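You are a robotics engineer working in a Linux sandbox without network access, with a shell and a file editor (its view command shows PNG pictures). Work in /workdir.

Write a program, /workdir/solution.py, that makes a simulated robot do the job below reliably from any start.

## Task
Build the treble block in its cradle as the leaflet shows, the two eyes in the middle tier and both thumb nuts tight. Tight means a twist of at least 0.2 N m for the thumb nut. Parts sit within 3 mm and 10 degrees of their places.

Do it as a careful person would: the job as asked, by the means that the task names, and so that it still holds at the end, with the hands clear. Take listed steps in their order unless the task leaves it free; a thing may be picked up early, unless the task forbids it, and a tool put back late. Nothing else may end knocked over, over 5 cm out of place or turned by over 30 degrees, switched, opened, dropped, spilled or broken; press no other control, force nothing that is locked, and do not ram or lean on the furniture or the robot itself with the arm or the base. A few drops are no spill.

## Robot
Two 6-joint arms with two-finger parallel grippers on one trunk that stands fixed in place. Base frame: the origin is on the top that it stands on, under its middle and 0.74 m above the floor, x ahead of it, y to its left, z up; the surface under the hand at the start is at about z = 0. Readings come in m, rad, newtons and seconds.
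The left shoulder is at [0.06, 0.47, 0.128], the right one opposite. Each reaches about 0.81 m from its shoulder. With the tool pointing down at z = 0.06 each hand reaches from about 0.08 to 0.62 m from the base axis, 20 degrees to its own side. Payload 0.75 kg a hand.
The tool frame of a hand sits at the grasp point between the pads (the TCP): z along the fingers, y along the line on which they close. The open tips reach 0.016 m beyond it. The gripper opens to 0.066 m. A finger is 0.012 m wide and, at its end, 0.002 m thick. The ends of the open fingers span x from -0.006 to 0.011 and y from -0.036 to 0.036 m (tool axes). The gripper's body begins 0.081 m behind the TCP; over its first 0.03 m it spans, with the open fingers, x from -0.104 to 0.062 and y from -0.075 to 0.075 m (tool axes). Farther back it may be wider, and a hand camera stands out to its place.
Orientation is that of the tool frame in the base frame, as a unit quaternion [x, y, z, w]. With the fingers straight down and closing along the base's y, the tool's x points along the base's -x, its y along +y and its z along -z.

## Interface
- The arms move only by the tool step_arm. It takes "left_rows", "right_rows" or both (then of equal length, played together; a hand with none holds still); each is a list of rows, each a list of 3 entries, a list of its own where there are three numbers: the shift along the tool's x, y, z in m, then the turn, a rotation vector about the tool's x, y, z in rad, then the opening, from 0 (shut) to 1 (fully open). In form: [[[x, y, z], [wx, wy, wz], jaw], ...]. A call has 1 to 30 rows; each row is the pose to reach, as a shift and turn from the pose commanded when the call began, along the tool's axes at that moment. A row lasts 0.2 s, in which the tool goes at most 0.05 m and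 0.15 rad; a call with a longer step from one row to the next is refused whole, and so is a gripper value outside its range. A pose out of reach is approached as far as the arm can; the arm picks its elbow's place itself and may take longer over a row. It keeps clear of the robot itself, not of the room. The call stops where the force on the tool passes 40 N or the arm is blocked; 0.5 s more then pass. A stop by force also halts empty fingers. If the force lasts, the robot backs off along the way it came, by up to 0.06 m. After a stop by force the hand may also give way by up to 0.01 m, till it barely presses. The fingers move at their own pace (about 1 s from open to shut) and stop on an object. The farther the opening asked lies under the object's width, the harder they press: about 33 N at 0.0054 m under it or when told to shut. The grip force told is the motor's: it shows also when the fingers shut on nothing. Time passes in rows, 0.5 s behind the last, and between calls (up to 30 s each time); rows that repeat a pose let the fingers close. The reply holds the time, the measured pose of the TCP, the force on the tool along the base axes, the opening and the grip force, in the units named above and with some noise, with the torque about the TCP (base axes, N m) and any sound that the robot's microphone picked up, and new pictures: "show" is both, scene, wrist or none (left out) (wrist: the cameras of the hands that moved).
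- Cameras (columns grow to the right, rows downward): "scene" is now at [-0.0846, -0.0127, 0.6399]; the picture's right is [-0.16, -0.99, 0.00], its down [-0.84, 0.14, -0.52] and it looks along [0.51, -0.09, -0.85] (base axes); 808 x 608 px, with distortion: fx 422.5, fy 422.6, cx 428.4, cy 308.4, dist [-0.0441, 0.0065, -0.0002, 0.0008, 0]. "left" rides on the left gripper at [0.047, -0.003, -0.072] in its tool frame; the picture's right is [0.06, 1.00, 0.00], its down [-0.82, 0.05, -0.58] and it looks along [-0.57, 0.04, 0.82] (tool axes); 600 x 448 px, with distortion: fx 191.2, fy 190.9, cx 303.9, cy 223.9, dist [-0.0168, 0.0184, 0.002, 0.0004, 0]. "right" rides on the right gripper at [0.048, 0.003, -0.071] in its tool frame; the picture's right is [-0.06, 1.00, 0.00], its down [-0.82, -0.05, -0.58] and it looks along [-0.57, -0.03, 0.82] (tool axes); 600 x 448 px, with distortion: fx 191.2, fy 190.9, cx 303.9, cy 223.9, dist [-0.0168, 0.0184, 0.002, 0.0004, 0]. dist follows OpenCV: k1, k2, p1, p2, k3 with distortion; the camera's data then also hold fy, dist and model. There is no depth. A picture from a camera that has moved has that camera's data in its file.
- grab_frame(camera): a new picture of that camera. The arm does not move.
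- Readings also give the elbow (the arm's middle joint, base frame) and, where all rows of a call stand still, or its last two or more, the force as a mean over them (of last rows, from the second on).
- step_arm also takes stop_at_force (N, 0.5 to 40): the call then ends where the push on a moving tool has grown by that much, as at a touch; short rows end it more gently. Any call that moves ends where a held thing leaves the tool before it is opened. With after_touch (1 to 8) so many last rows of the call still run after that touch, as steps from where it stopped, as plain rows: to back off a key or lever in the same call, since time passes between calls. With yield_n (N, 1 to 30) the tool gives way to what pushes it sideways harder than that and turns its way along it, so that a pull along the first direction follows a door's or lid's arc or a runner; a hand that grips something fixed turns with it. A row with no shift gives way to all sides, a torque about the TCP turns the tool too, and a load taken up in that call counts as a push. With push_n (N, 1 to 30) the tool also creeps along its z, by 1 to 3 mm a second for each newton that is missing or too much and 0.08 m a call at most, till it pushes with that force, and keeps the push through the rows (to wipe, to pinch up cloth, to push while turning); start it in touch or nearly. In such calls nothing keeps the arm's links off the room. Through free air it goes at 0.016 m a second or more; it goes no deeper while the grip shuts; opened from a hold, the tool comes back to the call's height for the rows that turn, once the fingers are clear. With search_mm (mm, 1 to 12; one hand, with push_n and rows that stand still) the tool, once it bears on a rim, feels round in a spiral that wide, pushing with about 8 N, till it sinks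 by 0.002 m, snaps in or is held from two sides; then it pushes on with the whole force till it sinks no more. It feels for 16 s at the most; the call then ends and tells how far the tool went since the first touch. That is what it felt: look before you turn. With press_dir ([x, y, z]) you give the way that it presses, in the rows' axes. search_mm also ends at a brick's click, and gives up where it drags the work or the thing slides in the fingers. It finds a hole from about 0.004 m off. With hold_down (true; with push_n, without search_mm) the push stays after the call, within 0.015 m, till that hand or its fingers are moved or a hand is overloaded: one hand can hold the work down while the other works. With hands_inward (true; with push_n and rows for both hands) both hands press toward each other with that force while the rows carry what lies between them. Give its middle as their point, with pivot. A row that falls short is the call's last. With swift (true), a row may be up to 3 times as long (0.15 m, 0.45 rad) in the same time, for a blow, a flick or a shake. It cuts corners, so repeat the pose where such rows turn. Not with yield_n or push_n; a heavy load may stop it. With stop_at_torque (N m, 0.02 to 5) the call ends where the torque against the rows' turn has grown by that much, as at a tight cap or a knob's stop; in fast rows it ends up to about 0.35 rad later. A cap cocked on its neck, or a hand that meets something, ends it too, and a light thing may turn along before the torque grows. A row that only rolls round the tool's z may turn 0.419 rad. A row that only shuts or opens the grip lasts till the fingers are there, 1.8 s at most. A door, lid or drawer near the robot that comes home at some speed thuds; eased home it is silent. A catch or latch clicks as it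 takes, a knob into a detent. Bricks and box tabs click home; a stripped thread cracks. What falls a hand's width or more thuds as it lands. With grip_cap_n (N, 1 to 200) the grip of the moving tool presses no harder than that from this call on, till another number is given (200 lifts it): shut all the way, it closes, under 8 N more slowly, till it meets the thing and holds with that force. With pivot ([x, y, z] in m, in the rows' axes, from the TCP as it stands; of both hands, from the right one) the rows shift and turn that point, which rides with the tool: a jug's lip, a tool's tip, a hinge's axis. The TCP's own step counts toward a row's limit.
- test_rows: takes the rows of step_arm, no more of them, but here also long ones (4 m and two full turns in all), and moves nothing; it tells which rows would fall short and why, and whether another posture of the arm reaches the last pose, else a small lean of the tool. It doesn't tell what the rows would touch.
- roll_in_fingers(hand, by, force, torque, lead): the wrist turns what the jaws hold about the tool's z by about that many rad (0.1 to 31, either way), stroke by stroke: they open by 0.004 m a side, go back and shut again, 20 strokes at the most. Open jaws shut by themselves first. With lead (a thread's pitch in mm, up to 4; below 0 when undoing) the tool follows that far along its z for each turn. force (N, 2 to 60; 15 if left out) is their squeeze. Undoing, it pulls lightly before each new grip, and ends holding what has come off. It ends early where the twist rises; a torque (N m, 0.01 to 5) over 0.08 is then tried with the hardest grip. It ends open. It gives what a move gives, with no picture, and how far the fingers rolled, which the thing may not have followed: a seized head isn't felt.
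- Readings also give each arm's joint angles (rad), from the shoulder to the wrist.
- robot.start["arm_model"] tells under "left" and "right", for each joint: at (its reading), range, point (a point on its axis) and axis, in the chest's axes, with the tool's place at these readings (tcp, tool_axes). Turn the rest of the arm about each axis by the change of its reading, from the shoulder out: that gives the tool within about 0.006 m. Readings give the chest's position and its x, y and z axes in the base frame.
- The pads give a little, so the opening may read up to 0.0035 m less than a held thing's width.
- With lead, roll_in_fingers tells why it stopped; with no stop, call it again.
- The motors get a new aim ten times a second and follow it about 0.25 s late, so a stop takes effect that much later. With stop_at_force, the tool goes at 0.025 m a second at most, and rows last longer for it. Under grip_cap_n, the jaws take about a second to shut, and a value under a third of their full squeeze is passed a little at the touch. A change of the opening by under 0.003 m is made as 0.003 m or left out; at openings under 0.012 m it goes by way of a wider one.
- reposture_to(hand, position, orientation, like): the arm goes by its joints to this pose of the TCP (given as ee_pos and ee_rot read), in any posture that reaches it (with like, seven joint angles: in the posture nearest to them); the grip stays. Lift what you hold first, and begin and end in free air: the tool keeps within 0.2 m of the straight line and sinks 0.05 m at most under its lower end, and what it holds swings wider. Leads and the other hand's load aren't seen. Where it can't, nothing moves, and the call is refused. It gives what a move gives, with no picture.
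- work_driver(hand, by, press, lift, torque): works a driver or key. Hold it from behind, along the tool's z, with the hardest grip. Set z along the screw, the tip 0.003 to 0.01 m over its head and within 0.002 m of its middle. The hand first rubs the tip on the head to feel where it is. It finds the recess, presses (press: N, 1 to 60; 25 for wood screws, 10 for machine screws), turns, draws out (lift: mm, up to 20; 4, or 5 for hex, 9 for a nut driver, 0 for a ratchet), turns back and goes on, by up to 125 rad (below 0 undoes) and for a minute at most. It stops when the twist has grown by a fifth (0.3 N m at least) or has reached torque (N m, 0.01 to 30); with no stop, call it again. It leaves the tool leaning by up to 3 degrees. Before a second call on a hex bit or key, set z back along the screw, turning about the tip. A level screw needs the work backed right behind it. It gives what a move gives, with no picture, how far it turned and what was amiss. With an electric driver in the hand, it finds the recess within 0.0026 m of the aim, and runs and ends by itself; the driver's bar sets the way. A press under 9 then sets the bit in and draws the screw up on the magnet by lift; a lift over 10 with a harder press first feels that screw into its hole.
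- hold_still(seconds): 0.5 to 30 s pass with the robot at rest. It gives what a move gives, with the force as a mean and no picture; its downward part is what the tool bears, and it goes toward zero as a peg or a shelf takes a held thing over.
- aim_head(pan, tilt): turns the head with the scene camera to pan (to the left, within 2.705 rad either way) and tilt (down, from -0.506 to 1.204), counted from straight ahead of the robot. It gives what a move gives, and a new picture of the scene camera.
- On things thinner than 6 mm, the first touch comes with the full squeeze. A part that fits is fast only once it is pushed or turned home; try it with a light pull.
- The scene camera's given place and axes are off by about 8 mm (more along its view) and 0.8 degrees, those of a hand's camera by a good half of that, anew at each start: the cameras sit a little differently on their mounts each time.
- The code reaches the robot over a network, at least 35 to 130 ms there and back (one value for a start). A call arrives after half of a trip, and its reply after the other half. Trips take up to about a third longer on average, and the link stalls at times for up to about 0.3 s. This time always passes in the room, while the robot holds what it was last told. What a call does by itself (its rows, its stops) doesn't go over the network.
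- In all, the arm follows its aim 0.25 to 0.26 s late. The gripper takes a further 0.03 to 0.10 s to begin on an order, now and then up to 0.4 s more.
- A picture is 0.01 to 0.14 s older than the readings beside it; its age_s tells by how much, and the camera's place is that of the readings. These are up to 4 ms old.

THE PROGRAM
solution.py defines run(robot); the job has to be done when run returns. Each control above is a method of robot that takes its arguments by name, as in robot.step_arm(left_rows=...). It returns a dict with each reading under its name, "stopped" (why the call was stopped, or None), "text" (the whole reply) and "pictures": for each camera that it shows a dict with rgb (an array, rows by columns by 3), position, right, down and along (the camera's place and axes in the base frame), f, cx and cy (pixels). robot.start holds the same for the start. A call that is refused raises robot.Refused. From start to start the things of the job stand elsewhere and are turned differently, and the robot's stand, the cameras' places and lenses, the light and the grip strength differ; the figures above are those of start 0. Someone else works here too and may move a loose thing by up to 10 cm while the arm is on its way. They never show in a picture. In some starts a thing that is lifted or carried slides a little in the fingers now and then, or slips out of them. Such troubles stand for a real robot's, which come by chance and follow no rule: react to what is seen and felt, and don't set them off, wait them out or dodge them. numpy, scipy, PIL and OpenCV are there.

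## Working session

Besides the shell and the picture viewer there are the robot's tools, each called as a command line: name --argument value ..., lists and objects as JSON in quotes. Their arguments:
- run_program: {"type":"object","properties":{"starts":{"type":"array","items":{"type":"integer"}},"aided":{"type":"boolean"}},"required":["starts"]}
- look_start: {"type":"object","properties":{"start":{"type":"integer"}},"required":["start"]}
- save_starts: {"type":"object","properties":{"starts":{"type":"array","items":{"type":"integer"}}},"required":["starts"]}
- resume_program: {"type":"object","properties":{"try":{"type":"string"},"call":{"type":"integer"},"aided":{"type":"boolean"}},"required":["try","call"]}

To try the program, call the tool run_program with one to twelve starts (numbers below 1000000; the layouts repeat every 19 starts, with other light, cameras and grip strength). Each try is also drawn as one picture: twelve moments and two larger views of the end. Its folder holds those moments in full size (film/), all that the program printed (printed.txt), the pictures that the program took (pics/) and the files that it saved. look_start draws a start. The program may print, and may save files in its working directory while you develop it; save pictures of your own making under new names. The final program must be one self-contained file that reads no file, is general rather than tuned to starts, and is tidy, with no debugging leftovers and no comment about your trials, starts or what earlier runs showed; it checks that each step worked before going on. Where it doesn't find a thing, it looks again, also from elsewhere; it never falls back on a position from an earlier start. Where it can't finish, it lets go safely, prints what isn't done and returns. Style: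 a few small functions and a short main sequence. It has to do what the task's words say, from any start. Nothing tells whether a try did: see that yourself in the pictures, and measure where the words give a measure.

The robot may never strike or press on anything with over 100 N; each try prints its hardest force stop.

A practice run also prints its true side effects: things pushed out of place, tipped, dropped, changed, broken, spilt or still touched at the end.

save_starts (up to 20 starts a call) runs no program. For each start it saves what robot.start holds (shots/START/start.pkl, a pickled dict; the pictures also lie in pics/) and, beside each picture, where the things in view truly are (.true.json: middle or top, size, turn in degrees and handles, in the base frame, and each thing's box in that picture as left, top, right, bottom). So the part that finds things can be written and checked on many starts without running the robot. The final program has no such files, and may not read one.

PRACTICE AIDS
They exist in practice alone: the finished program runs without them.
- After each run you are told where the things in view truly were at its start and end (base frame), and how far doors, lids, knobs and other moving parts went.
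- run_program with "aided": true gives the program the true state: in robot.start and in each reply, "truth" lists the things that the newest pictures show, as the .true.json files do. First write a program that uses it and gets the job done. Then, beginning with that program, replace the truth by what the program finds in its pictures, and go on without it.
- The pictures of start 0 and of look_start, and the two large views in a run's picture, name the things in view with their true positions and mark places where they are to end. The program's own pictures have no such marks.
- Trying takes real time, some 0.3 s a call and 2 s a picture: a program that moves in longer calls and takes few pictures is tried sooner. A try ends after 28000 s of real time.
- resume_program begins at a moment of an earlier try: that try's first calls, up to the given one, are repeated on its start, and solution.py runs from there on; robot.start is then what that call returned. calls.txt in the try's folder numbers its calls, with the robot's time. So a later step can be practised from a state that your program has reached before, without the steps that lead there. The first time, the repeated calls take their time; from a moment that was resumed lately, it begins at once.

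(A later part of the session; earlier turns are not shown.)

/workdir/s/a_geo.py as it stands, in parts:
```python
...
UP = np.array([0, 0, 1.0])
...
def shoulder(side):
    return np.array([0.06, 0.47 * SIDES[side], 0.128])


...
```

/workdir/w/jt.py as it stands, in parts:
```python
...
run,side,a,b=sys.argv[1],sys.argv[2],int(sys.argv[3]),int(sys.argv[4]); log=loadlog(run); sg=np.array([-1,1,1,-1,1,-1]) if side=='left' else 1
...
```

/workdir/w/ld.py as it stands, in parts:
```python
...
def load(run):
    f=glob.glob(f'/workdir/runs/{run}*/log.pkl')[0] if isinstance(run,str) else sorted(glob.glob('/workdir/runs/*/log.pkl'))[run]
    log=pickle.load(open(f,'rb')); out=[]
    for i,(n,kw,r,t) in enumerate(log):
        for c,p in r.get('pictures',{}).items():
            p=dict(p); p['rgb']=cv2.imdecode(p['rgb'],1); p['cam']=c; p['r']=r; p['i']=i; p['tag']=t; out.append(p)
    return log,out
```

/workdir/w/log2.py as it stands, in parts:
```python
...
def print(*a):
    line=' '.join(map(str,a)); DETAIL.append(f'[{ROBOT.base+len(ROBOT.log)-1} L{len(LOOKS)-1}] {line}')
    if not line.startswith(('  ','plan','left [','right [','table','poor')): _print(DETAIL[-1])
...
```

View /workdir/runs/037_start130/film.png

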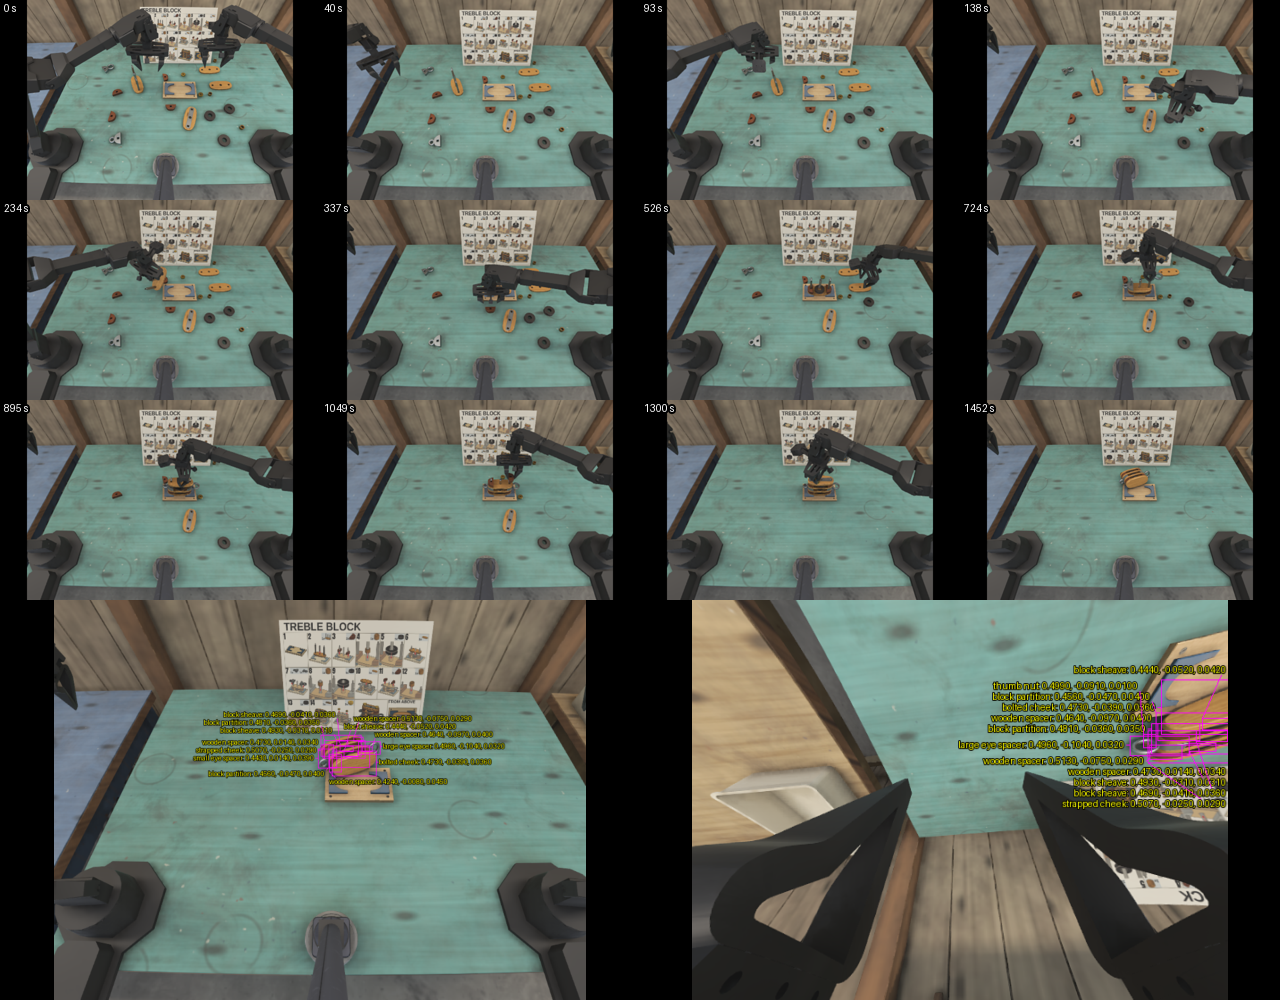

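```bash
cd /workdir && cat w/jt.py; cat w/lk.py | head -30; cat > w/nt.py <<'E'
from dev import *
run,a,b=sys.argv[1],int(sys.argv[2]),int(sys.argv[3]); lg=pickle.load(open(glob.glob(f'runs/{run}*/log.pkl')[0],'rb'))
for n in range(a,b+1):
    name,kw,r,_=lg[n]; side=kw.get('hand') or ('left' if 'left_rows' in kw else 'right')
    sg=np.array([-1,1,1,-1,1,-1]) if side=='left' else np.ones(6); q=np.delete(r[side+'_joint angles'],2)*sg; p=np.array(r[side+'_ee_pos']); u=(p-shoulder(side))*[1,1,0]; rad=np.linalg.norm(u); u/=rad; F=np.array(r[side+'_contact_force'])
    rows=kw.get(side+'_rows',[]); last=rows[-1] if rows else [[0]*3,[0]*3,0]
    print(n,side[0],'t%.0f'%r['t'],'n%d'%len(rows),'last',(np.array(last[0])*1e3).round(1),np.round(last[1],2),'j%.2f'%last[2],'| r %.1f tan %.1f z %.1f'%(rad*1e3,np.arctan2(u[1],u[0])*rad*1e3,p[2]*1e3),'q',q.round(3),'F %.0f %.0f %.0f'%(F@u,F@np.cross(UP,u),F[2]),'w%.1f'%(r[side+'_gripper_width']*1e3))
E
python3 w/nt.py 037_start130 386 413
```

```text
"""jt.py RUN side a b: read joints, reading-command, torques (command replayed through a resumed run's parent: give PARENT as 5th arg)"""
from dev import *
run,side,a,b=sys.argv[1],sys.argv[2],int(sys.argv[3]),int(sys.argv[4]); log=loadlog(run); sg=np.array([-1,1,1,-1,1,-1]) if side=='left' else 1
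if len(sys.argv)>5: log=loadlog(sys.argv[5])[:1+min(n for n,_ in pickle.load(open(glob.glob(f"runs/{run}*/states.pkl")[0],"rb")).values())]+log[1:]
for n,(name,kw,r,_) in enumerate(log[:b+1]):
    if name=='reposture_to' and kw['hand']==side: C=pose(Rotation.from_quat(kw['orientation']).as_matrix(),kw['position'])
    if side+'_rows' in kw: m=kw[side+'_rows'][-1]; C=C@twist(np.r_[m[0],m[1]])
    if n>=a:
        q=np.delete(r[side+'_joint angles'],2)*sg; T,ax,at=chain(q,side); qc=inverse(C,side)
        F=np.array(r[side+'_contact_force']); M=np.array(r[side+'_wrist_torque']); tau=(ax*(M+np.cross(T[:3,3]-at,F))).sum(1)
        f=lambda v,k='%5.0f':''.join(k%x for x in v)
        print(n,'q',f(q*1e3,'%6.0f'),'| q-qc',f((q-qc)*1e3),'| tau',f(tau,'%5.1f'))
"""lk.py RUN [idx ...]: list the looks of a run or draw some."""
from dev import *
run=sys.argv[1]; log=loadlog(run); L=pickle.load(open(glob.glob(f'runs/{run}*/looks.pkl')[0],'rb'))
args=[a for a in sys.argv[2:] if not a.startswith('-')]; raw='-r' in sys.argv; full='-f' in sys.argv
if not args:
    for i,(n,side,cam,th,free,tool) in enumerate(L):
        print(i,n,side[0],(tool[:3,3]*1e3).round().astype(int),' '.join(f"{k[:3]}{'H' if h else 'B' if b else ''}:{s:.2f}" for k,T,s,h,b in th if s is not None and (h or b or s<.5 or k=='cradle')))
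else:
    ims=[]
    for i in map(int,args):
        n,side,cam,th,free,tool=L[i]; v=View(unpack(log[n][2])['pictures'][side]); v.free=cv2.imdecode(free,0)
        im=draw(v,[] if raw else [(k,inv(cam)@T) for k,T,s,h,b in th if np.linalg.norm(T[:3,3]-cam[:3,3])<.35],*((1,None) if full else (2,(170,70,440,330))),gamma=.7)
        cv2.putText(im,str(i),(5,20),0,.7,(0,255,255),2); ims.append(im)
    cv2.imwrite('w/a.png',grid(ims,min(3,len(ims))))Traceback (most recent call last):
  File "/workdir/w/nt.py", line 1, in <module>
    from dev import *
  File "/workdir/w/dev.py", line 4, in <module>
    exec(compile(_src(),'src','exec')); open('/workdir/w/src','w').write(_src())
    ~~~~^^^^^^^^^^^^^^^^^^^^^^^^^^^^^^
  File "src", line 10, in <module>
    x0,y0,x1,y1=box or (0,0,v.rgb.shape[1],v.rgb.shape[0])
    ^^^^^^^^^^^^^^^^^^^^^^^^^^^^^^^^^^^^^^^^
    from ._kdtree import *
    from ._ckdtree import cKDTree, cKDTreeNode  # type: ignore[import-not-found]
    ^^^^^^^^^^^^^^^^^^^^^^^^^^^^^^^^^^^^^^^^^^
  File "scipy/spatial/_ckdtree.pyx", line 11, in init scipy.spatial._ckdtree
    from ._base import *
    from ._sputils import (asmatrix, check_reshape_kwargs, check_shape,
                           get_sum_dtype, isdense, isscalarlike, _todata,
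                           matrix, validateaxis, getdtype, is_pydata_spmatrix)
    from scipy._lib._util import np_long, np_ulong
    from scipy._lib._array_api import (Array, array_namespace, is_lazy_array,
                                       is_numpy, is_marray, xp_result_device,
                                       xp_size, xp_result_type)
    from scipy._lib.array_api_compat import (
    ...<11 lines>...
    )
    from numpy import *  # noqa: F403  # pyright: ignore[reportWildcardImportFromLibrary]
    ^^^^^^^^^^^^^^^^^^^
  File "<frozen importlib._bootstrap>", line 1418, in _handle_fromlist
  File "<frozen importlib._bootstrap>", line 1420, in _handle_fromlist
    import numpy.testing as testing
    from ._private import extbuild
    import pathlib
    from ._local import *
    import ntpath
  File "<frozen importlib._bootstrap>", line 1360, in _find_and_load
  File "<frozen importlib._bootstrap>", line 1331, in _find_and_load_unlocked
  File "<frozen importlib._bootstrap>", line 935, in _load_unlocked
  File "<frozen importlib._bootstrap>", line 1176, in exec_module
  File "<frozen ntpath>", line 172, in <module>
  File "/workdir/w/nt.py", line 5, in <module>
    sg=np.array([-1,1,1,-1,1,-1]) if side=='left' else np.ones(6); q=np.delete(r[side+'_joint angles'],2)*sg; p=np.array(r[side+'_ee_pos']); u=(p-shoulder(side))*[1,1,0]; rad=np.linalg.norm(u); u/=rad; F=np.array(r[side+'_contact_force'])
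                                                                                                                                                  ^^^^^^^^
NameError: name 'shoulder' is not defined
```

```bash
cd /workdir && python3 w/lk.py 037_start130 159 160 161 162 >/dev/null; python3 w/nt.py 035_start119 431 464
```

```text
Traceback (most recent call last):
  File "/workdir/w/lk.py", line 2, in <module>
    from dev import *
  File "/workdir/w/dev.py", line 4, in <module>
    exec(compile(_src(),'src','exec')); open('/workdir/w/src','w').write(_src())
    ~~~~^^^^^^^^^^^^^^^^^^^^^^^^^^^^^^
  File "src", line 10, in <module>
    x0,y0,x1,y1=box or (0,0,v.rgb.shape[1],v.rgb.shape[0])
    ^^^^^^^^^^^^^^^^^^^^^^^^^^^^^^^^^^^^^^^^
  File "scipy/spatial/_ckdtree.pyx", line 11, in init scipy.spatial._ckdtree
  File "/workdir/w/nt.py", line 5, in <module>
    sg=np.array([-1,1,1,-1,1,-1]) if side=='left' else np.ones(6); q=np.delete(r[side+'_joint angles'],2)*sg; p=np.array(r[side+'_ee_pos']); u=(p-shoulder(side))*[1,1,0]; rad=np.linalg.norm(u); u/=rad; F=np.array(r[side+'_contact_force'])
                                                                                                                                                  ^^^^^^^^
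NameError: name 'shoulder' is not defined
Traceback (most recent call last):
  File "/workdir/w/nt.py", line 1, in <module>
    from dev import *
  File "/workdir/w/dev.py", line 4, in <module>
    exec(compile(_src(),'src','exec')); open('/workdir/w/src','w').write(_src())
    ~~~~^^^^^^^^^^^^^^^^^^^^^^^^^^^^^^
  File "src", line 10, in <module>
    x0,y0,x1,y1=box or (0,0,v.rgb.shape[1],v.rgb.shape[0])
    ^^^^^^^^^^^^^^^^^^^^^^^^^^^^^^^^^^^^^^^^
  File "scipy/spatial/_ckdtree.pyx", line 11, in init scipy.spatial._ckdtree
  File "/workdir/w/nt.py", line 5, in <module>
    sg=np.array([-1,1,1,-1,1,-1]) if side=='left' else np.ones(6); q=np.delete(r[side+'_joint angles'],2)*sg; p=np.array(r[side+'_ee_pos']); u=(p-shoulder(side))*[1,1,0]; rad=np.linalg.norm(u); u/=rad; F=np.array(r[side+'_contact_force'])
                                                                                                                                                  ^^^^^^^^
NameError: name 'shoulder' is not defined
```

View /workdir/w/a.png

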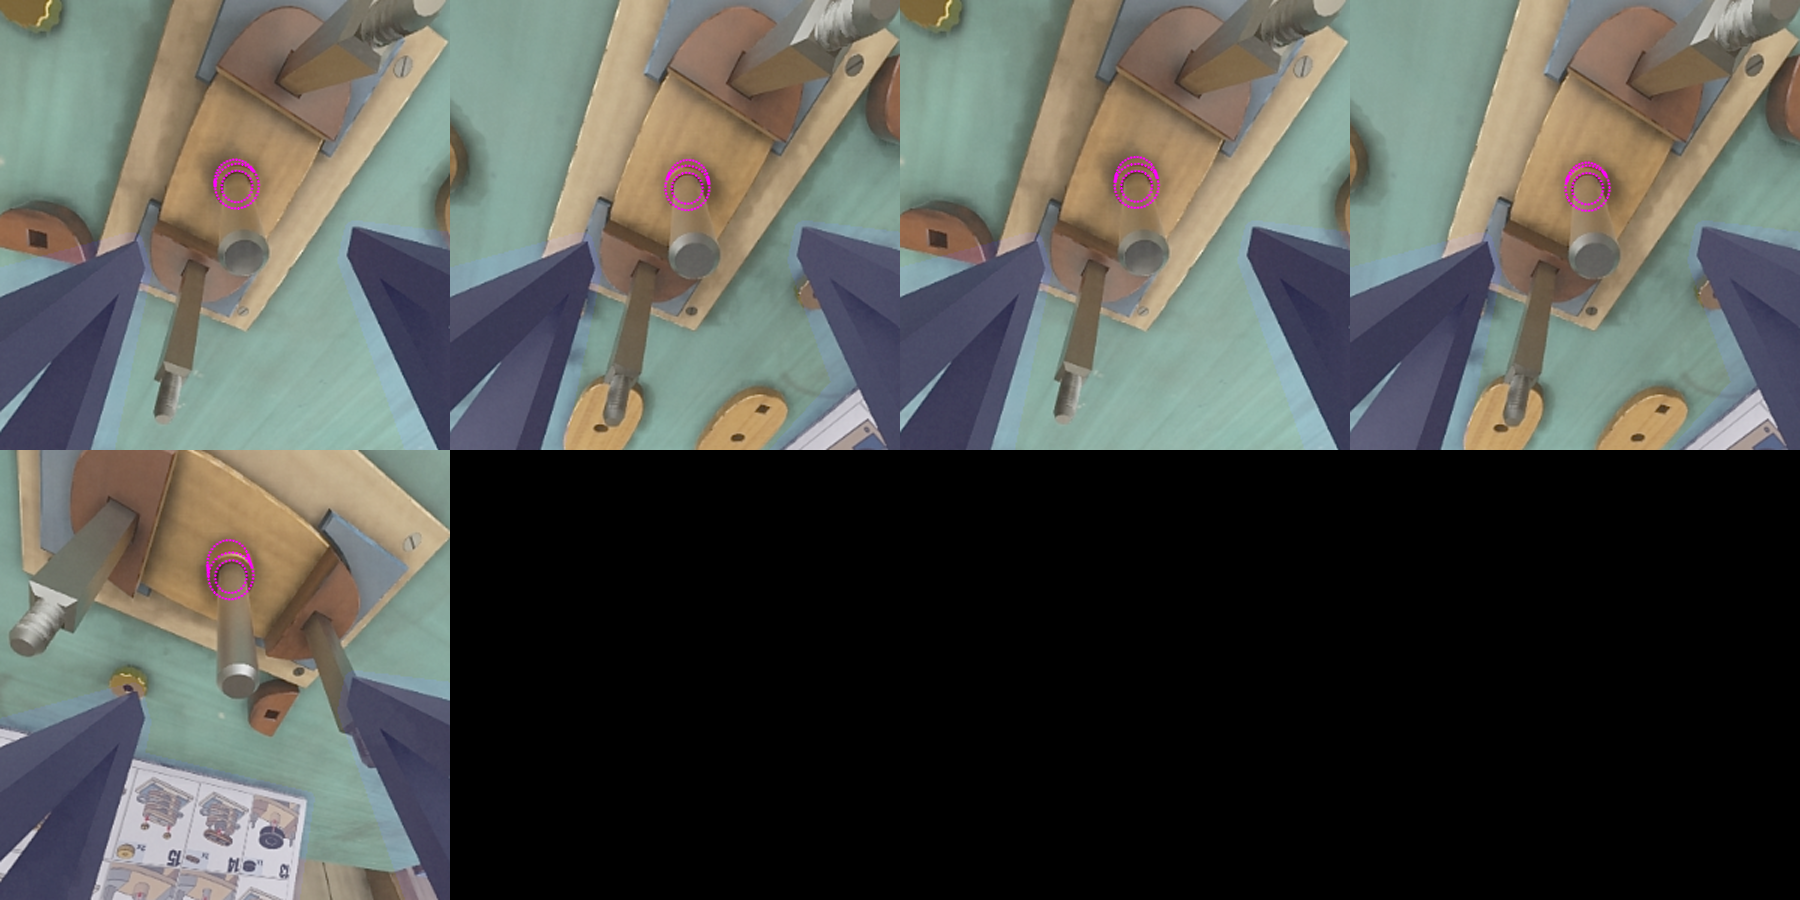

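```bash
cd /workdir && mv w/nt.py w/calls.py && rm -rf w/__pycache__/nt.* && python3 w/calls.py 037_start130 386 413 2>&1 | tail -30;  python3 w/lk.py 037_start130 160 161 162 2>&1 | tail -3
```

```text
386 r t1302 n3 last [ 0. -0. -0.] [ 0. -0. -0.] j0.00 | r 506.1 tan 509.7 z 174.7 q [ 1.007  0.511  1.014 -0.002  1.578  0.003] F -21 -1 -7 w24.5
387 r t1305 n12 last [-43.9 -39.4  33.5] [0.   0.01 0.  ] j0.00 | r 554.3 tan 520.5 z 142.1 q [ 0.939  0.759  0.689  0.     1.66  -0.066] F 13 1 6 w24.1
388 r t1308 n14 last [ 0.1  0.2 -1.2] [-0. -0. -0.] j0.00 | r 554.6 tan 521.0 z 147.2 q [ 0.937  0.749  0.689  0.003  1.658 -0.063] F 7 0 7 w24.1
389 r t1310 n7 last [ 0.1 -0.1 11.3] [-0.    0.02 -0.  ] j0.00 | r 555.2 tan 522.0 z 136.6 q [ 0.939  0.773  0.681  0.005  1.663 -0.072] F -10 0 1 w24.1
390 r t1312 n3 last [ 0. -0.  2.] [-0.  0.  0.] j0.00 | r 555.4 tan 522.0 z 136.5 q [ 0.937  0.773  0.679  0.005  1.663 -0.072] F 19 1 16 w24.1
391 r t1314 n9 last [0. 0. 0.] [0.   0.   2.77] j0.00 | r 555.8 tan 522.6 z 136.0 q [0.939 0.775 0.681 0.005 1.66  2.698] F -13 1 1 w24.1
392 r t1318 n16 last [-0. -0. -0.] [-0.  -0.  -5.4] j0.50 | r 555.2 tan 520.4 z 128.7 q [ 0.935  0.789  0.679  0.003  1.665 -2.698] F 13 -1 6 w33.3
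393 r t1322 n14 last [-0.2 -0.4 -1.8] [-0. -0. -0.] j0.50 | r 554.6 tan 520.9 z 132.7 q [ 0.939  0.78   0.681  0.002  1.665 -2.702] F -19 0 -4 w33.3
394 r t1323 n3 last [ 0.1 -0.3  0.7] [-0. -0.  0.] j0.00 | r 554.6 tan 521.9 z 132.6 q [ 0.941  0.784  0.674  0.002  1.67  -2.702] F -11 0 0 w24.5
395 r t1327 n16 last [0. 0. 0.] [0.  0.  5.4] j0.00 | r 555.2 tan 521.8 z 131.7 q [0.937 0.791 0.663 0.005 1.677 2.695] F -22 0 -1 w24.1
396 r t1331 n16 last [-0. -0. -0.] [-0.  -0.  -5.4] j0.50 | r 555.0 tan 520.5 z 128.7 q [ 0.937  0.794  0.668  0.003  1.674 -2.702] F -4 1 -0 w33.3
397 r t1334 n14 last [ 0.3 -0.  -1.5] [-0.  0. -0.] j0.50 | r 554.9 tan 520.1 z 133.7 q [ 0.937  0.794  0.651  0.003  1.688 -2.702] F -31 -0 -8 w33.3
398 r t1336 n3 last [ 0.1 -0.7  1.3] [ 0.  0. -0.] j0.00 | r 555.3 tan 521.9 z 133.7 q [ 0.937  0.794  0.651  0.005  1.686 -2.702] F 9 0 10 w24.8
399 r t1340 n16 last [0. 0. 0.] [0.  0.  5.4] j0.00 | r 555.5 tan 521.8 z 132.6 q [0.937 0.791 0.661 0.005 1.676 2.697] F -15 1 -0 w24.8
400 r t1344 n16 last [-0. -0. -0.] [-0.  -0.  -5.4] j0.50 | r 554.8 tan 520.8 z 132.3 q [ 0.937  0.794  0.656  0.003  1.684 -2.693] F -13 0 -2 w33.7
401 r t1345 n2 last [-0.   0.   0.7] [-0. -0. -0.] j0.00 | r 555.2 tan 522.0 z 132.4 q [ 0.937  0.794  0.656  0.005  1.682 -2.698] F 11 0 9 w24.8
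402 r t1349 n16 last [0. 0. 0.] [0.  0.  5.4] j0.00 | r 555.6 tan 521.8 z 131.4 q [0.937 0.799 0.649 0.005 1.686 2.695] F -10 -0 -1 w24.8
403 r t1353 n16 last [-0. -0. -0.] [-0.  -0.  -5.4] j0.50 | r 555.5 tan 521.5 z 127.8 q [ 0.937  0.801  0.658  0.003  1.679 -2.698] F 14 0 6 w32.6
404 r t1357 n14 last [ 0.3  0.2 -0.9] [-0.  0. -0.] j0.50 | r 555.9 tan 522.0 z 132.3 q [ 0.937  0.796  0.651  0.003  1.684 -2.705] F -6 0 2 w32.6
405 r t1358 n2 last [-0.  -0.1  0.1] [-0. -0.  0.] j0.00 | r 555.9 tan 522.3 z 132.5 q [ 0.939  0.801  0.642  0.003  1.691 -2.705] F -31 1 -2 w24.8
406 r t1362 n16 last [0. 0. 0.] [0.  0.  5.4] j0.00 | r 556.0 tan 522.1 z 131.3 q [0.937 0.798 0.653 0.005 1.682 2.697] F 20 -1 11 w24.5
407 r t1366 n16 last [-0. -0. -0.] [-0.  -0.  -5.4] j0.50 | r 555.8 tan 521.5 z 130.0 q [ 0.937  0.799  0.654  0.003  1.682 -2.697] F 14 -0 7 w33.7
408 r t1367 n2 last [-0.   0.   0.7] [-0. -0.  0.] j0.00 | r 555.7 tan 522.1 z 129.9 q [ 0.937  0.799  0.654  0.005  1.681 -2.697] F -5 0 -1 w24.1
409 r t1373 n28 last [0. 0. 0.] [0.  0.  5.4] j0.00 | r 555.5 tan 521.6 z 128.7 q [0.937 0.81  0.639 0.003 1.695 2.695] F -33 -0 -6 w24.1
410 r t1377 n16 last [-0. -0. -0.] [-0.  -0.  -5.4] j0.50 | r 555.6 tan 521.4 z 132.1 q [ 0.937  0.803  0.639  0.003  1.695 -2.697] F -28 -0 -6 w33.3
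411 r t1379 n2 last [-0.   0.   0.7] [-0. -0.  0.] j0.00 | r 555.9 tan 522.2 z 129.0 q [ 0.937  0.805  0.649  0.005  1.686 -2.697] F 14 0 7 w0.0
412 r t1385 n28 last [0. 0. 0.] [0.  0.  5.4] j0.00 | r 555.3 tan 523.8 z 129.4 q [0.941 0.805 0.646 0.005 1.691 2.697] F -5 1 0 w0.0
413 r t1389 n16 last [-0. -0. -0.] [-0.  -0.  -5.4] j0.50 | r 555.7 tan 521.7 z 126.1 q [ 0.939  0.806  0.654  0.002  1.682 -2.697] F -8 0 -2 w33.0
```

View /workdir/w/a.png

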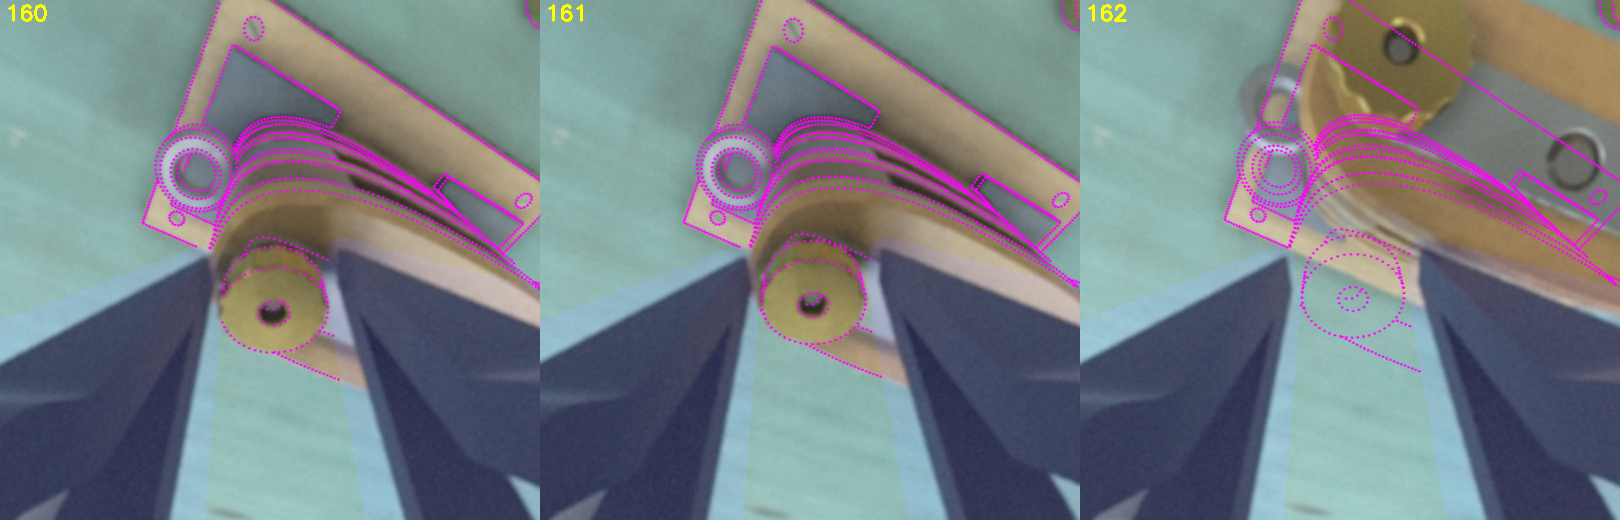

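```bash
cd /workdir && python3 w/calls.py 035_start119 439 459 2>&1 | tail -30;  python3 w/lk.py 035_start119 188 189 190 191 192 193 2>&1 | tail -3; cp w/a.png w/b.png; python3 w/calls.py 037_start132 36 66 2>&1 | cut -c1-170; python3 w/lk.py 037_start132 1 2 3 8 9 10 12 13 14 -f
```

```text
439 l t1540 n16 last [-0. -0. -0.] [-0.  -0.  -5.4] j0.50 | r 547.4 tan -507.1 z 127.1 q [-0.901  0.815  0.635 -0.075  1.74  -2.691] F -14 -1 -3 w33.2
440 l t1544 n14 last [-0.   0.  -1.3] [ 0. -0. -0.] j0.50 | r 547.1 tan -506.7 z 131.0 q [-0.899  0.805  0.644 -0.075  1.733 -2.702] F 12 1 7 w33.2
441 l t1545 n3 last [ 0.2 -0.2  0.7] [-0. -0.  0.] j0.00 | r 547.2 tan -506.5 z 130.8 q [-0.899  0.805  0.642 -0.075  1.735 -2.702] F -6 1 2 w24.4
442 l t1549 n16 last [0. 0. 0.] [0.  0.  5.4] j0.00 | r 547.9 tan -506.5 z 130.1 q [-0.899  0.826  0.609 -0.075  1.758  2.697] F 11 2 8 w24.1
443 l t1553 n16 last [-0. -0. -0.] [-0.  -0.  -5.4] j0.50 | r 548.7 tan -517.0 z 130.9 q [-0.913  0.817  0.62  -0.082  1.747 -2.693] F 4 -3 4 w33.0
444 l t1556 n14 last [-0.1  0.  -2. ] [ 0. -0. -0.] j0.50 | r 548.0 tan -506.3 z 135.9 q [-0.897  0.808  0.621 -0.075  1.747 -2.698] F 7 0 6 w33.2
445 l t1558 n3 last [0.  0.2 3. ] [-0.   -0.01 -0.  ] j0.00 | r 548.4 tan -507.3 z 135.2 q [-0.897  0.813  0.613 -0.079  1.754 -2.698] F -26 0 0 w24.4
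446 l t1561 n16 last [0. 0. 0.] [0.  0.  5.4] j0.00 | r 548.7 tan -506.9 z 133.6 q [-0.897  0.817  0.611 -0.073  1.752  2.69 ] F -9 0 3 w24.1
447 l t1565 n16 last [-0. -0. -0.] [-0.  -0.  -5.4] j0.50 | r 547.6 tan -507.0 z 129.5 q [-0.899  0.824  0.613 -0.077  1.756 -2.693] F -3 -0 1 w33.2
448 l t1569 n14 last [ 0.1 -0.4 -0.5] [ 0.  0. -0.] j0.50 | r 548.4 tan -506.5 z 132.9 q [-0.897  0.815  0.616 -0.077  1.751 -2.702] F 8 1 6 w33.2
449 l t1570 n2 last [-0.   0.3  1. ] [-0. -0.  0.] j0.00 | r 548.2 tan -506.6 z 132.6 q [-0.897  0.812  0.623 -0.075  1.745 -2.698] F 26 2 16 w24.6
450 l t1574 n16 last [0. 0. 0.] [0.  0.  5.4] j0.00 | r 548.0 tan -506.5 z 131.3 q [-0.899  0.827  0.599 -0.072  1.765  2.691] F -9 -0 2 w24.4
451 l t1578 n16 last [-0. -0. -0.] [-0.  -0.  -5.4] j0.50 | r 548.2 tan -507.6 z 128.6 q [-0.899  0.829  0.604 -0.075  1.761 -2.695] F -28 -0 -7 w33.4
452 l t1581 n14 last [-0.  -0.4  0.1] [ 0.  0. -0.] j0.50 | r 547.9 tan -506.1 z 132.1 q [-0.897  0.817  0.618 -0.077  1.751 -2.697] F 7 2 8 w33.4
453 l t1582 n2 last [0.2 0.  1. ] [-0. -0. -0.] j0.00 | r 547.9 tan -506.2 z 131.9 q [-0.897  0.817  0.618 -0.075  1.751 -2.698] F -4 1 5 w25.0
454 l t1586 n16 last [0. 0. 0.] [0.  0.  5.4] j0.00 | r 548.2 tan -506.6 z 130.4 q [-0.899  0.833  0.593 -0.072  1.768  2.697] F 24 0 16 w25.0
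455 l t1590 n16 last [-0. -0. -0.] [-0.  -0.  -5.4] j0.50 | r 548.7 tan -518.7 z 130.4 q [-0.915  0.827  0.604 -0.086  1.759 -2.693] F -14 -4 -2 w32.5
456 l t1594 n14 last [ 0.  -0.3 -0.7] [ 0.  0. -0.] j0.50 | r 548.4 tan -507.0 z 130.4 q [-0.897  0.831  0.595 -0.075  1.766 -2.7  ] F 9 1 5 w33.0
457 l t1595 n2 last [ 0.  -0.2 -0.2] [ 0.  0. -0.] j0.00 | r 548.1 tan -507.1 z 129.1 q [-0.897  0.831  0.6   -0.077  1.765 -2.7  ] F 24 1 14 w24.1
458 l t1599 n16 last [0. 0. 0.] [0.  0.  5.4] j0.00 | r 548.6 tan -506.8 z 127.9 q [-0.897  0.829  0.606 -0.073  1.758  2.697] F -20 0 0 w24.1
459 l t1603 n16 last [-0. -0. -0.] [-0.  -0.  -5.4] j0.50 | r 548.4 tan -508.8 z 128.3 q [-0.901  0.831  0.604 -0.075  1.761 -2.693] F -29 -1 -8 w33.2
36 l t211 n18 last [-170.6   48.7   51.5] [-0.22  0.05  1.2 ] j0.30 | r 547.8 tan -363.0 z 139.6 q [-0.775  0.375  1.459  0.417  0.862  2.304] F -9 2 0 w20.3
37 l t214 n12 last [-14.1  -3.1  15.8] [ 0.01 -0.01 -0.  ] j0.30 | r 546.2 tan -361.1 z 124.0 q [-0.773  0.389  1.491  0.429  0.829  2.285] F 3 1 6 w20.3
38 l t218 n12 last [-21.9  -1.8  34.1] [ 0.01  0.   -0.  ] j0.30 | r 546.0 tan -359.5 z 83.3 q [-0.771  0.436  1.557  0.485  0.724  2.204] F 3 1 6 w20.3
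39 l t219 n3 last [0. 0. 0.] [0. 0. 0.] j0.00 | r 546.1 tan -359.8 z 82.3 q [-0.771  0.438  1.559  0.487  0.724  2.204] F -6 1 5 w11.2
40 l t221 n8 last [ 32.3   3.8 -46.9] [-0.03  0.03 -0.01] j0.00 | r 545.5 tan -361.5 z 107.2 q [-0.777  0.408  1.513  0.452  0.799  2.253] F -0 1 -12 w11.2
41 l t228 n30 last [-47.8  84.5 -27.1] [ 0.19 -0.42 -2.35] j0.00 | r 549.1 tan -463.2 z 129.3 q [-0.843  0.412  1.386 -0.     0.922  0.14 ] F -20 1 -6 w11.2
42 l t234 n28 last [ -26.8 -118.6   -1.9] [ 0.26  0.53 -2.61] j0.00 | r 571.0 tan -603.6 z 135.8 q [-0.922  0.463  1.349 -0.515  0.904 -2.267] F -20 -3 -6 w11.2
43 l t236 n3 last [0. 0. 0.] [0. 0. 0.] j0.00 | r 571.3 tan -604.0 z 136.0 q [-0.922  0.464  1.347 -0.515  0.904 -2.267] F -18 -3 -5 w11.2
44 l t243 n30 last [-80.6 -92.5 -56.9] [-0.37 -0.57  2.82] j0.00 | r 548.7 tan -452.9 z 132.0 q [-0.833  0.407  1.386  0.026  0.923  0.358] F -4 -1 -1 w11.2
45 l t249 n28 last [40.1 81.8 -8.8] [-0.13  0.38  2.13] j0.00 | r 545.5 tan -359.8 z 118.2 q [-0.77   0.394  1.497  0.426  0.822  2.285] F 15 -2 -6 w11.2
46 l t252 n13 last [-35.2   0.1  48.7] [ 0.02 -0.03  0.  ] j0.00 | r 551.8 tan -359.8 z 102.3 q [-0.764  0.412  1.543  0.494  0.723  2.22 ] F 9 1 16 w11.2
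47 l t253 n3 last [0. 0. 0.] [0. 0. 0.] j0.30 | r 547.5 tan -360.7 z 85.6 q [-0.773  0.435  1.555  0.49   0.721  2.201] F 2 -0 5 w20.3
48 l t255 n5 last [ 32.1   4.4 -47.5] [-0.03  0.04 -0.01] j0.30 | r 546.6 tan -362.1 z 115.9 q [-0.775  0.396  1.506  0.442  0.803  2.264] F 1 1 -9 w20.3
49 l t261 n19 last [-9.6 -1.5 75.6] [ 0.11 -0.21 -0.14] j1.00 | r 578.5 tan -369.8 z 69.6 q [-0.724  0.649  1.18   0.293  1.031  2.278] F -21 1 -2 w65.5
50 l t270 n13 last [ 33.4  -1.1 -78.5] [-0.09  0.2   0.13] j0.30 | r 580.3 tan -366.5 z 135.7 q [-0.735  0.496  1.272  0.38   0.929  2.372] F 21 -2 1 w20.0
51 l t274 n13 last [-23.4  -1.3  35.4] [ 0.03 -0.04 -0.  ] j0.30 | r 580.4 tan -366.6 z 117.4 q [-0.735  0.513  1.307  0.4    0.885  2.334] F 3 -1 6 w20.0
52 l t277 n12 last [-18.4  -2.2  32.5] [ 0.    0.01 -0.  ] j0.30 | r 580.8 tan -364.0 z 80.3 q [-0.73   0.552  1.368  0.433  0.791  2.283] F 4 -0 6 w20.0
53 l t278 n3 last [0. 0. 0.] [0. 0. 0.] j0.00 | r 580.8 tan -364.1 z 79.8 q [-0.73   0.553  1.37   0.436  0.789  2.276] F 3 -0 8 w11.2
54 l t281 n8 last [ 35.9   3.8 -51.3] [-0.03  0.05 -0.01] j0.00 | r 582.1 tan -366.7 z 108.4 q [-0.731  0.525  1.318  0.401  0.86   2.33 ] F 6 -1 -10 w11.2
55 l t288 n30 last [-71.1  99.8 -63.1] [ 0.31 -0.53 -2.73] j0.00 | r 565.9 tan -488.6 z 127.8 q [-0.836  0.473  1.295 -0.098  0.955 -0.22 ] F 23 2 -2 w11.2
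56 l t294 n30 last [  39.8 -101.7    2. ] [ 0.1   0.43 -2.21] j0.00 | r 568.1 tan -601.6 z 129.7 q [-0.923  0.463  1.368 -0.517  0.895 -2.267] F 18 2 -4 w11.2
57 l t296 n3 last [0. 0. 0.] [0. 0. 0.] j0.00 | r 568.0 tan -601.5 z 130.1 q [-0.923  0.461  1.368 -0.517  0.895 -2.267] F 16 2 -4 w11.2
58 l t302 n30 last [-59.9 -96.3 -28.5] [-0.16 -0.44  2.27] j0.00 | r 567.8 tan -488.3 z 133.9 q [-0.833  0.475  1.271 -0.093  0.972 -0.159] F -19 -0 -5 w11.2
59 l t309 n30 last [-15.6 134.5  10.9] [-0.24  0.53  2.65] j0.00 | r 579.4 tan -363.5 z 114.3 q [-0.728  0.517  1.306  0.384  0.892  2.34 ] F 3 -1 5 w11.2
60 l t312 n12 last [-21.4   1.5  31.3] [0. 0. 0.] j0.00 | r 585.6 tan -361.9 z 98.6 q [-0.723  0.531  1.354  0.445  0.789  2.288] F 6 1 14 w11.2
61 l t313 n3 last [0. 0. 0.] [0. 0. 0.] j0.30 | r 580.5 tan -363.0 z 79.9 q [-0.73   0.552  1.372  0.438  0.789  2.281] F -4 1 5 w20.3
62 l t315 n5 last [ 34.    4.6 -51.2] [-0.03  0.04 -0.01] j0.30 | r 581.3 tan -366.5 z 112.9 q [-0.731  0.517  1.316  0.398  0.866  2.335] F -1 1 -9 w20.3
63 l t323 n30 last [-12.9 -15.6  59. ] [ 0.38 -0.22 -3.06] j1.00 | r 595.5 tan -355.9 z 80.4 q [-0.599  0.646  1.145  0.003  0.967 -0.379] F -23 -1 -2 w65.5
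64 l t329 n27 last [-8.6  6.8 17.6] [-0.01  0.3  -2.36] j1.00 | r 609.5 tan -354.4 z 70.8 q [-0.494  0.738  1.03  -0.314  1.038 -2.487] F 4 0 7 w65.8
65 l t343 n16 last [ 32.2  29.2 -60.8] [-0.19  0.19  0.35] j0.30 | r 600.5 tan -371.9 z 135.3 q [-0.447  0.681  0.984 -0.592  1.197 -2.016] F 6 1 4 w55.9
66 l t346 n14 last [-6.   3.  14.4] [-0. -0.  0.] j0.30 | r 601.0 tan -376.1 z 123.3 q [-0.452  0.681  1.025 -0.6    1.155 -1.99 ] F 3 1 4 w55.9
```

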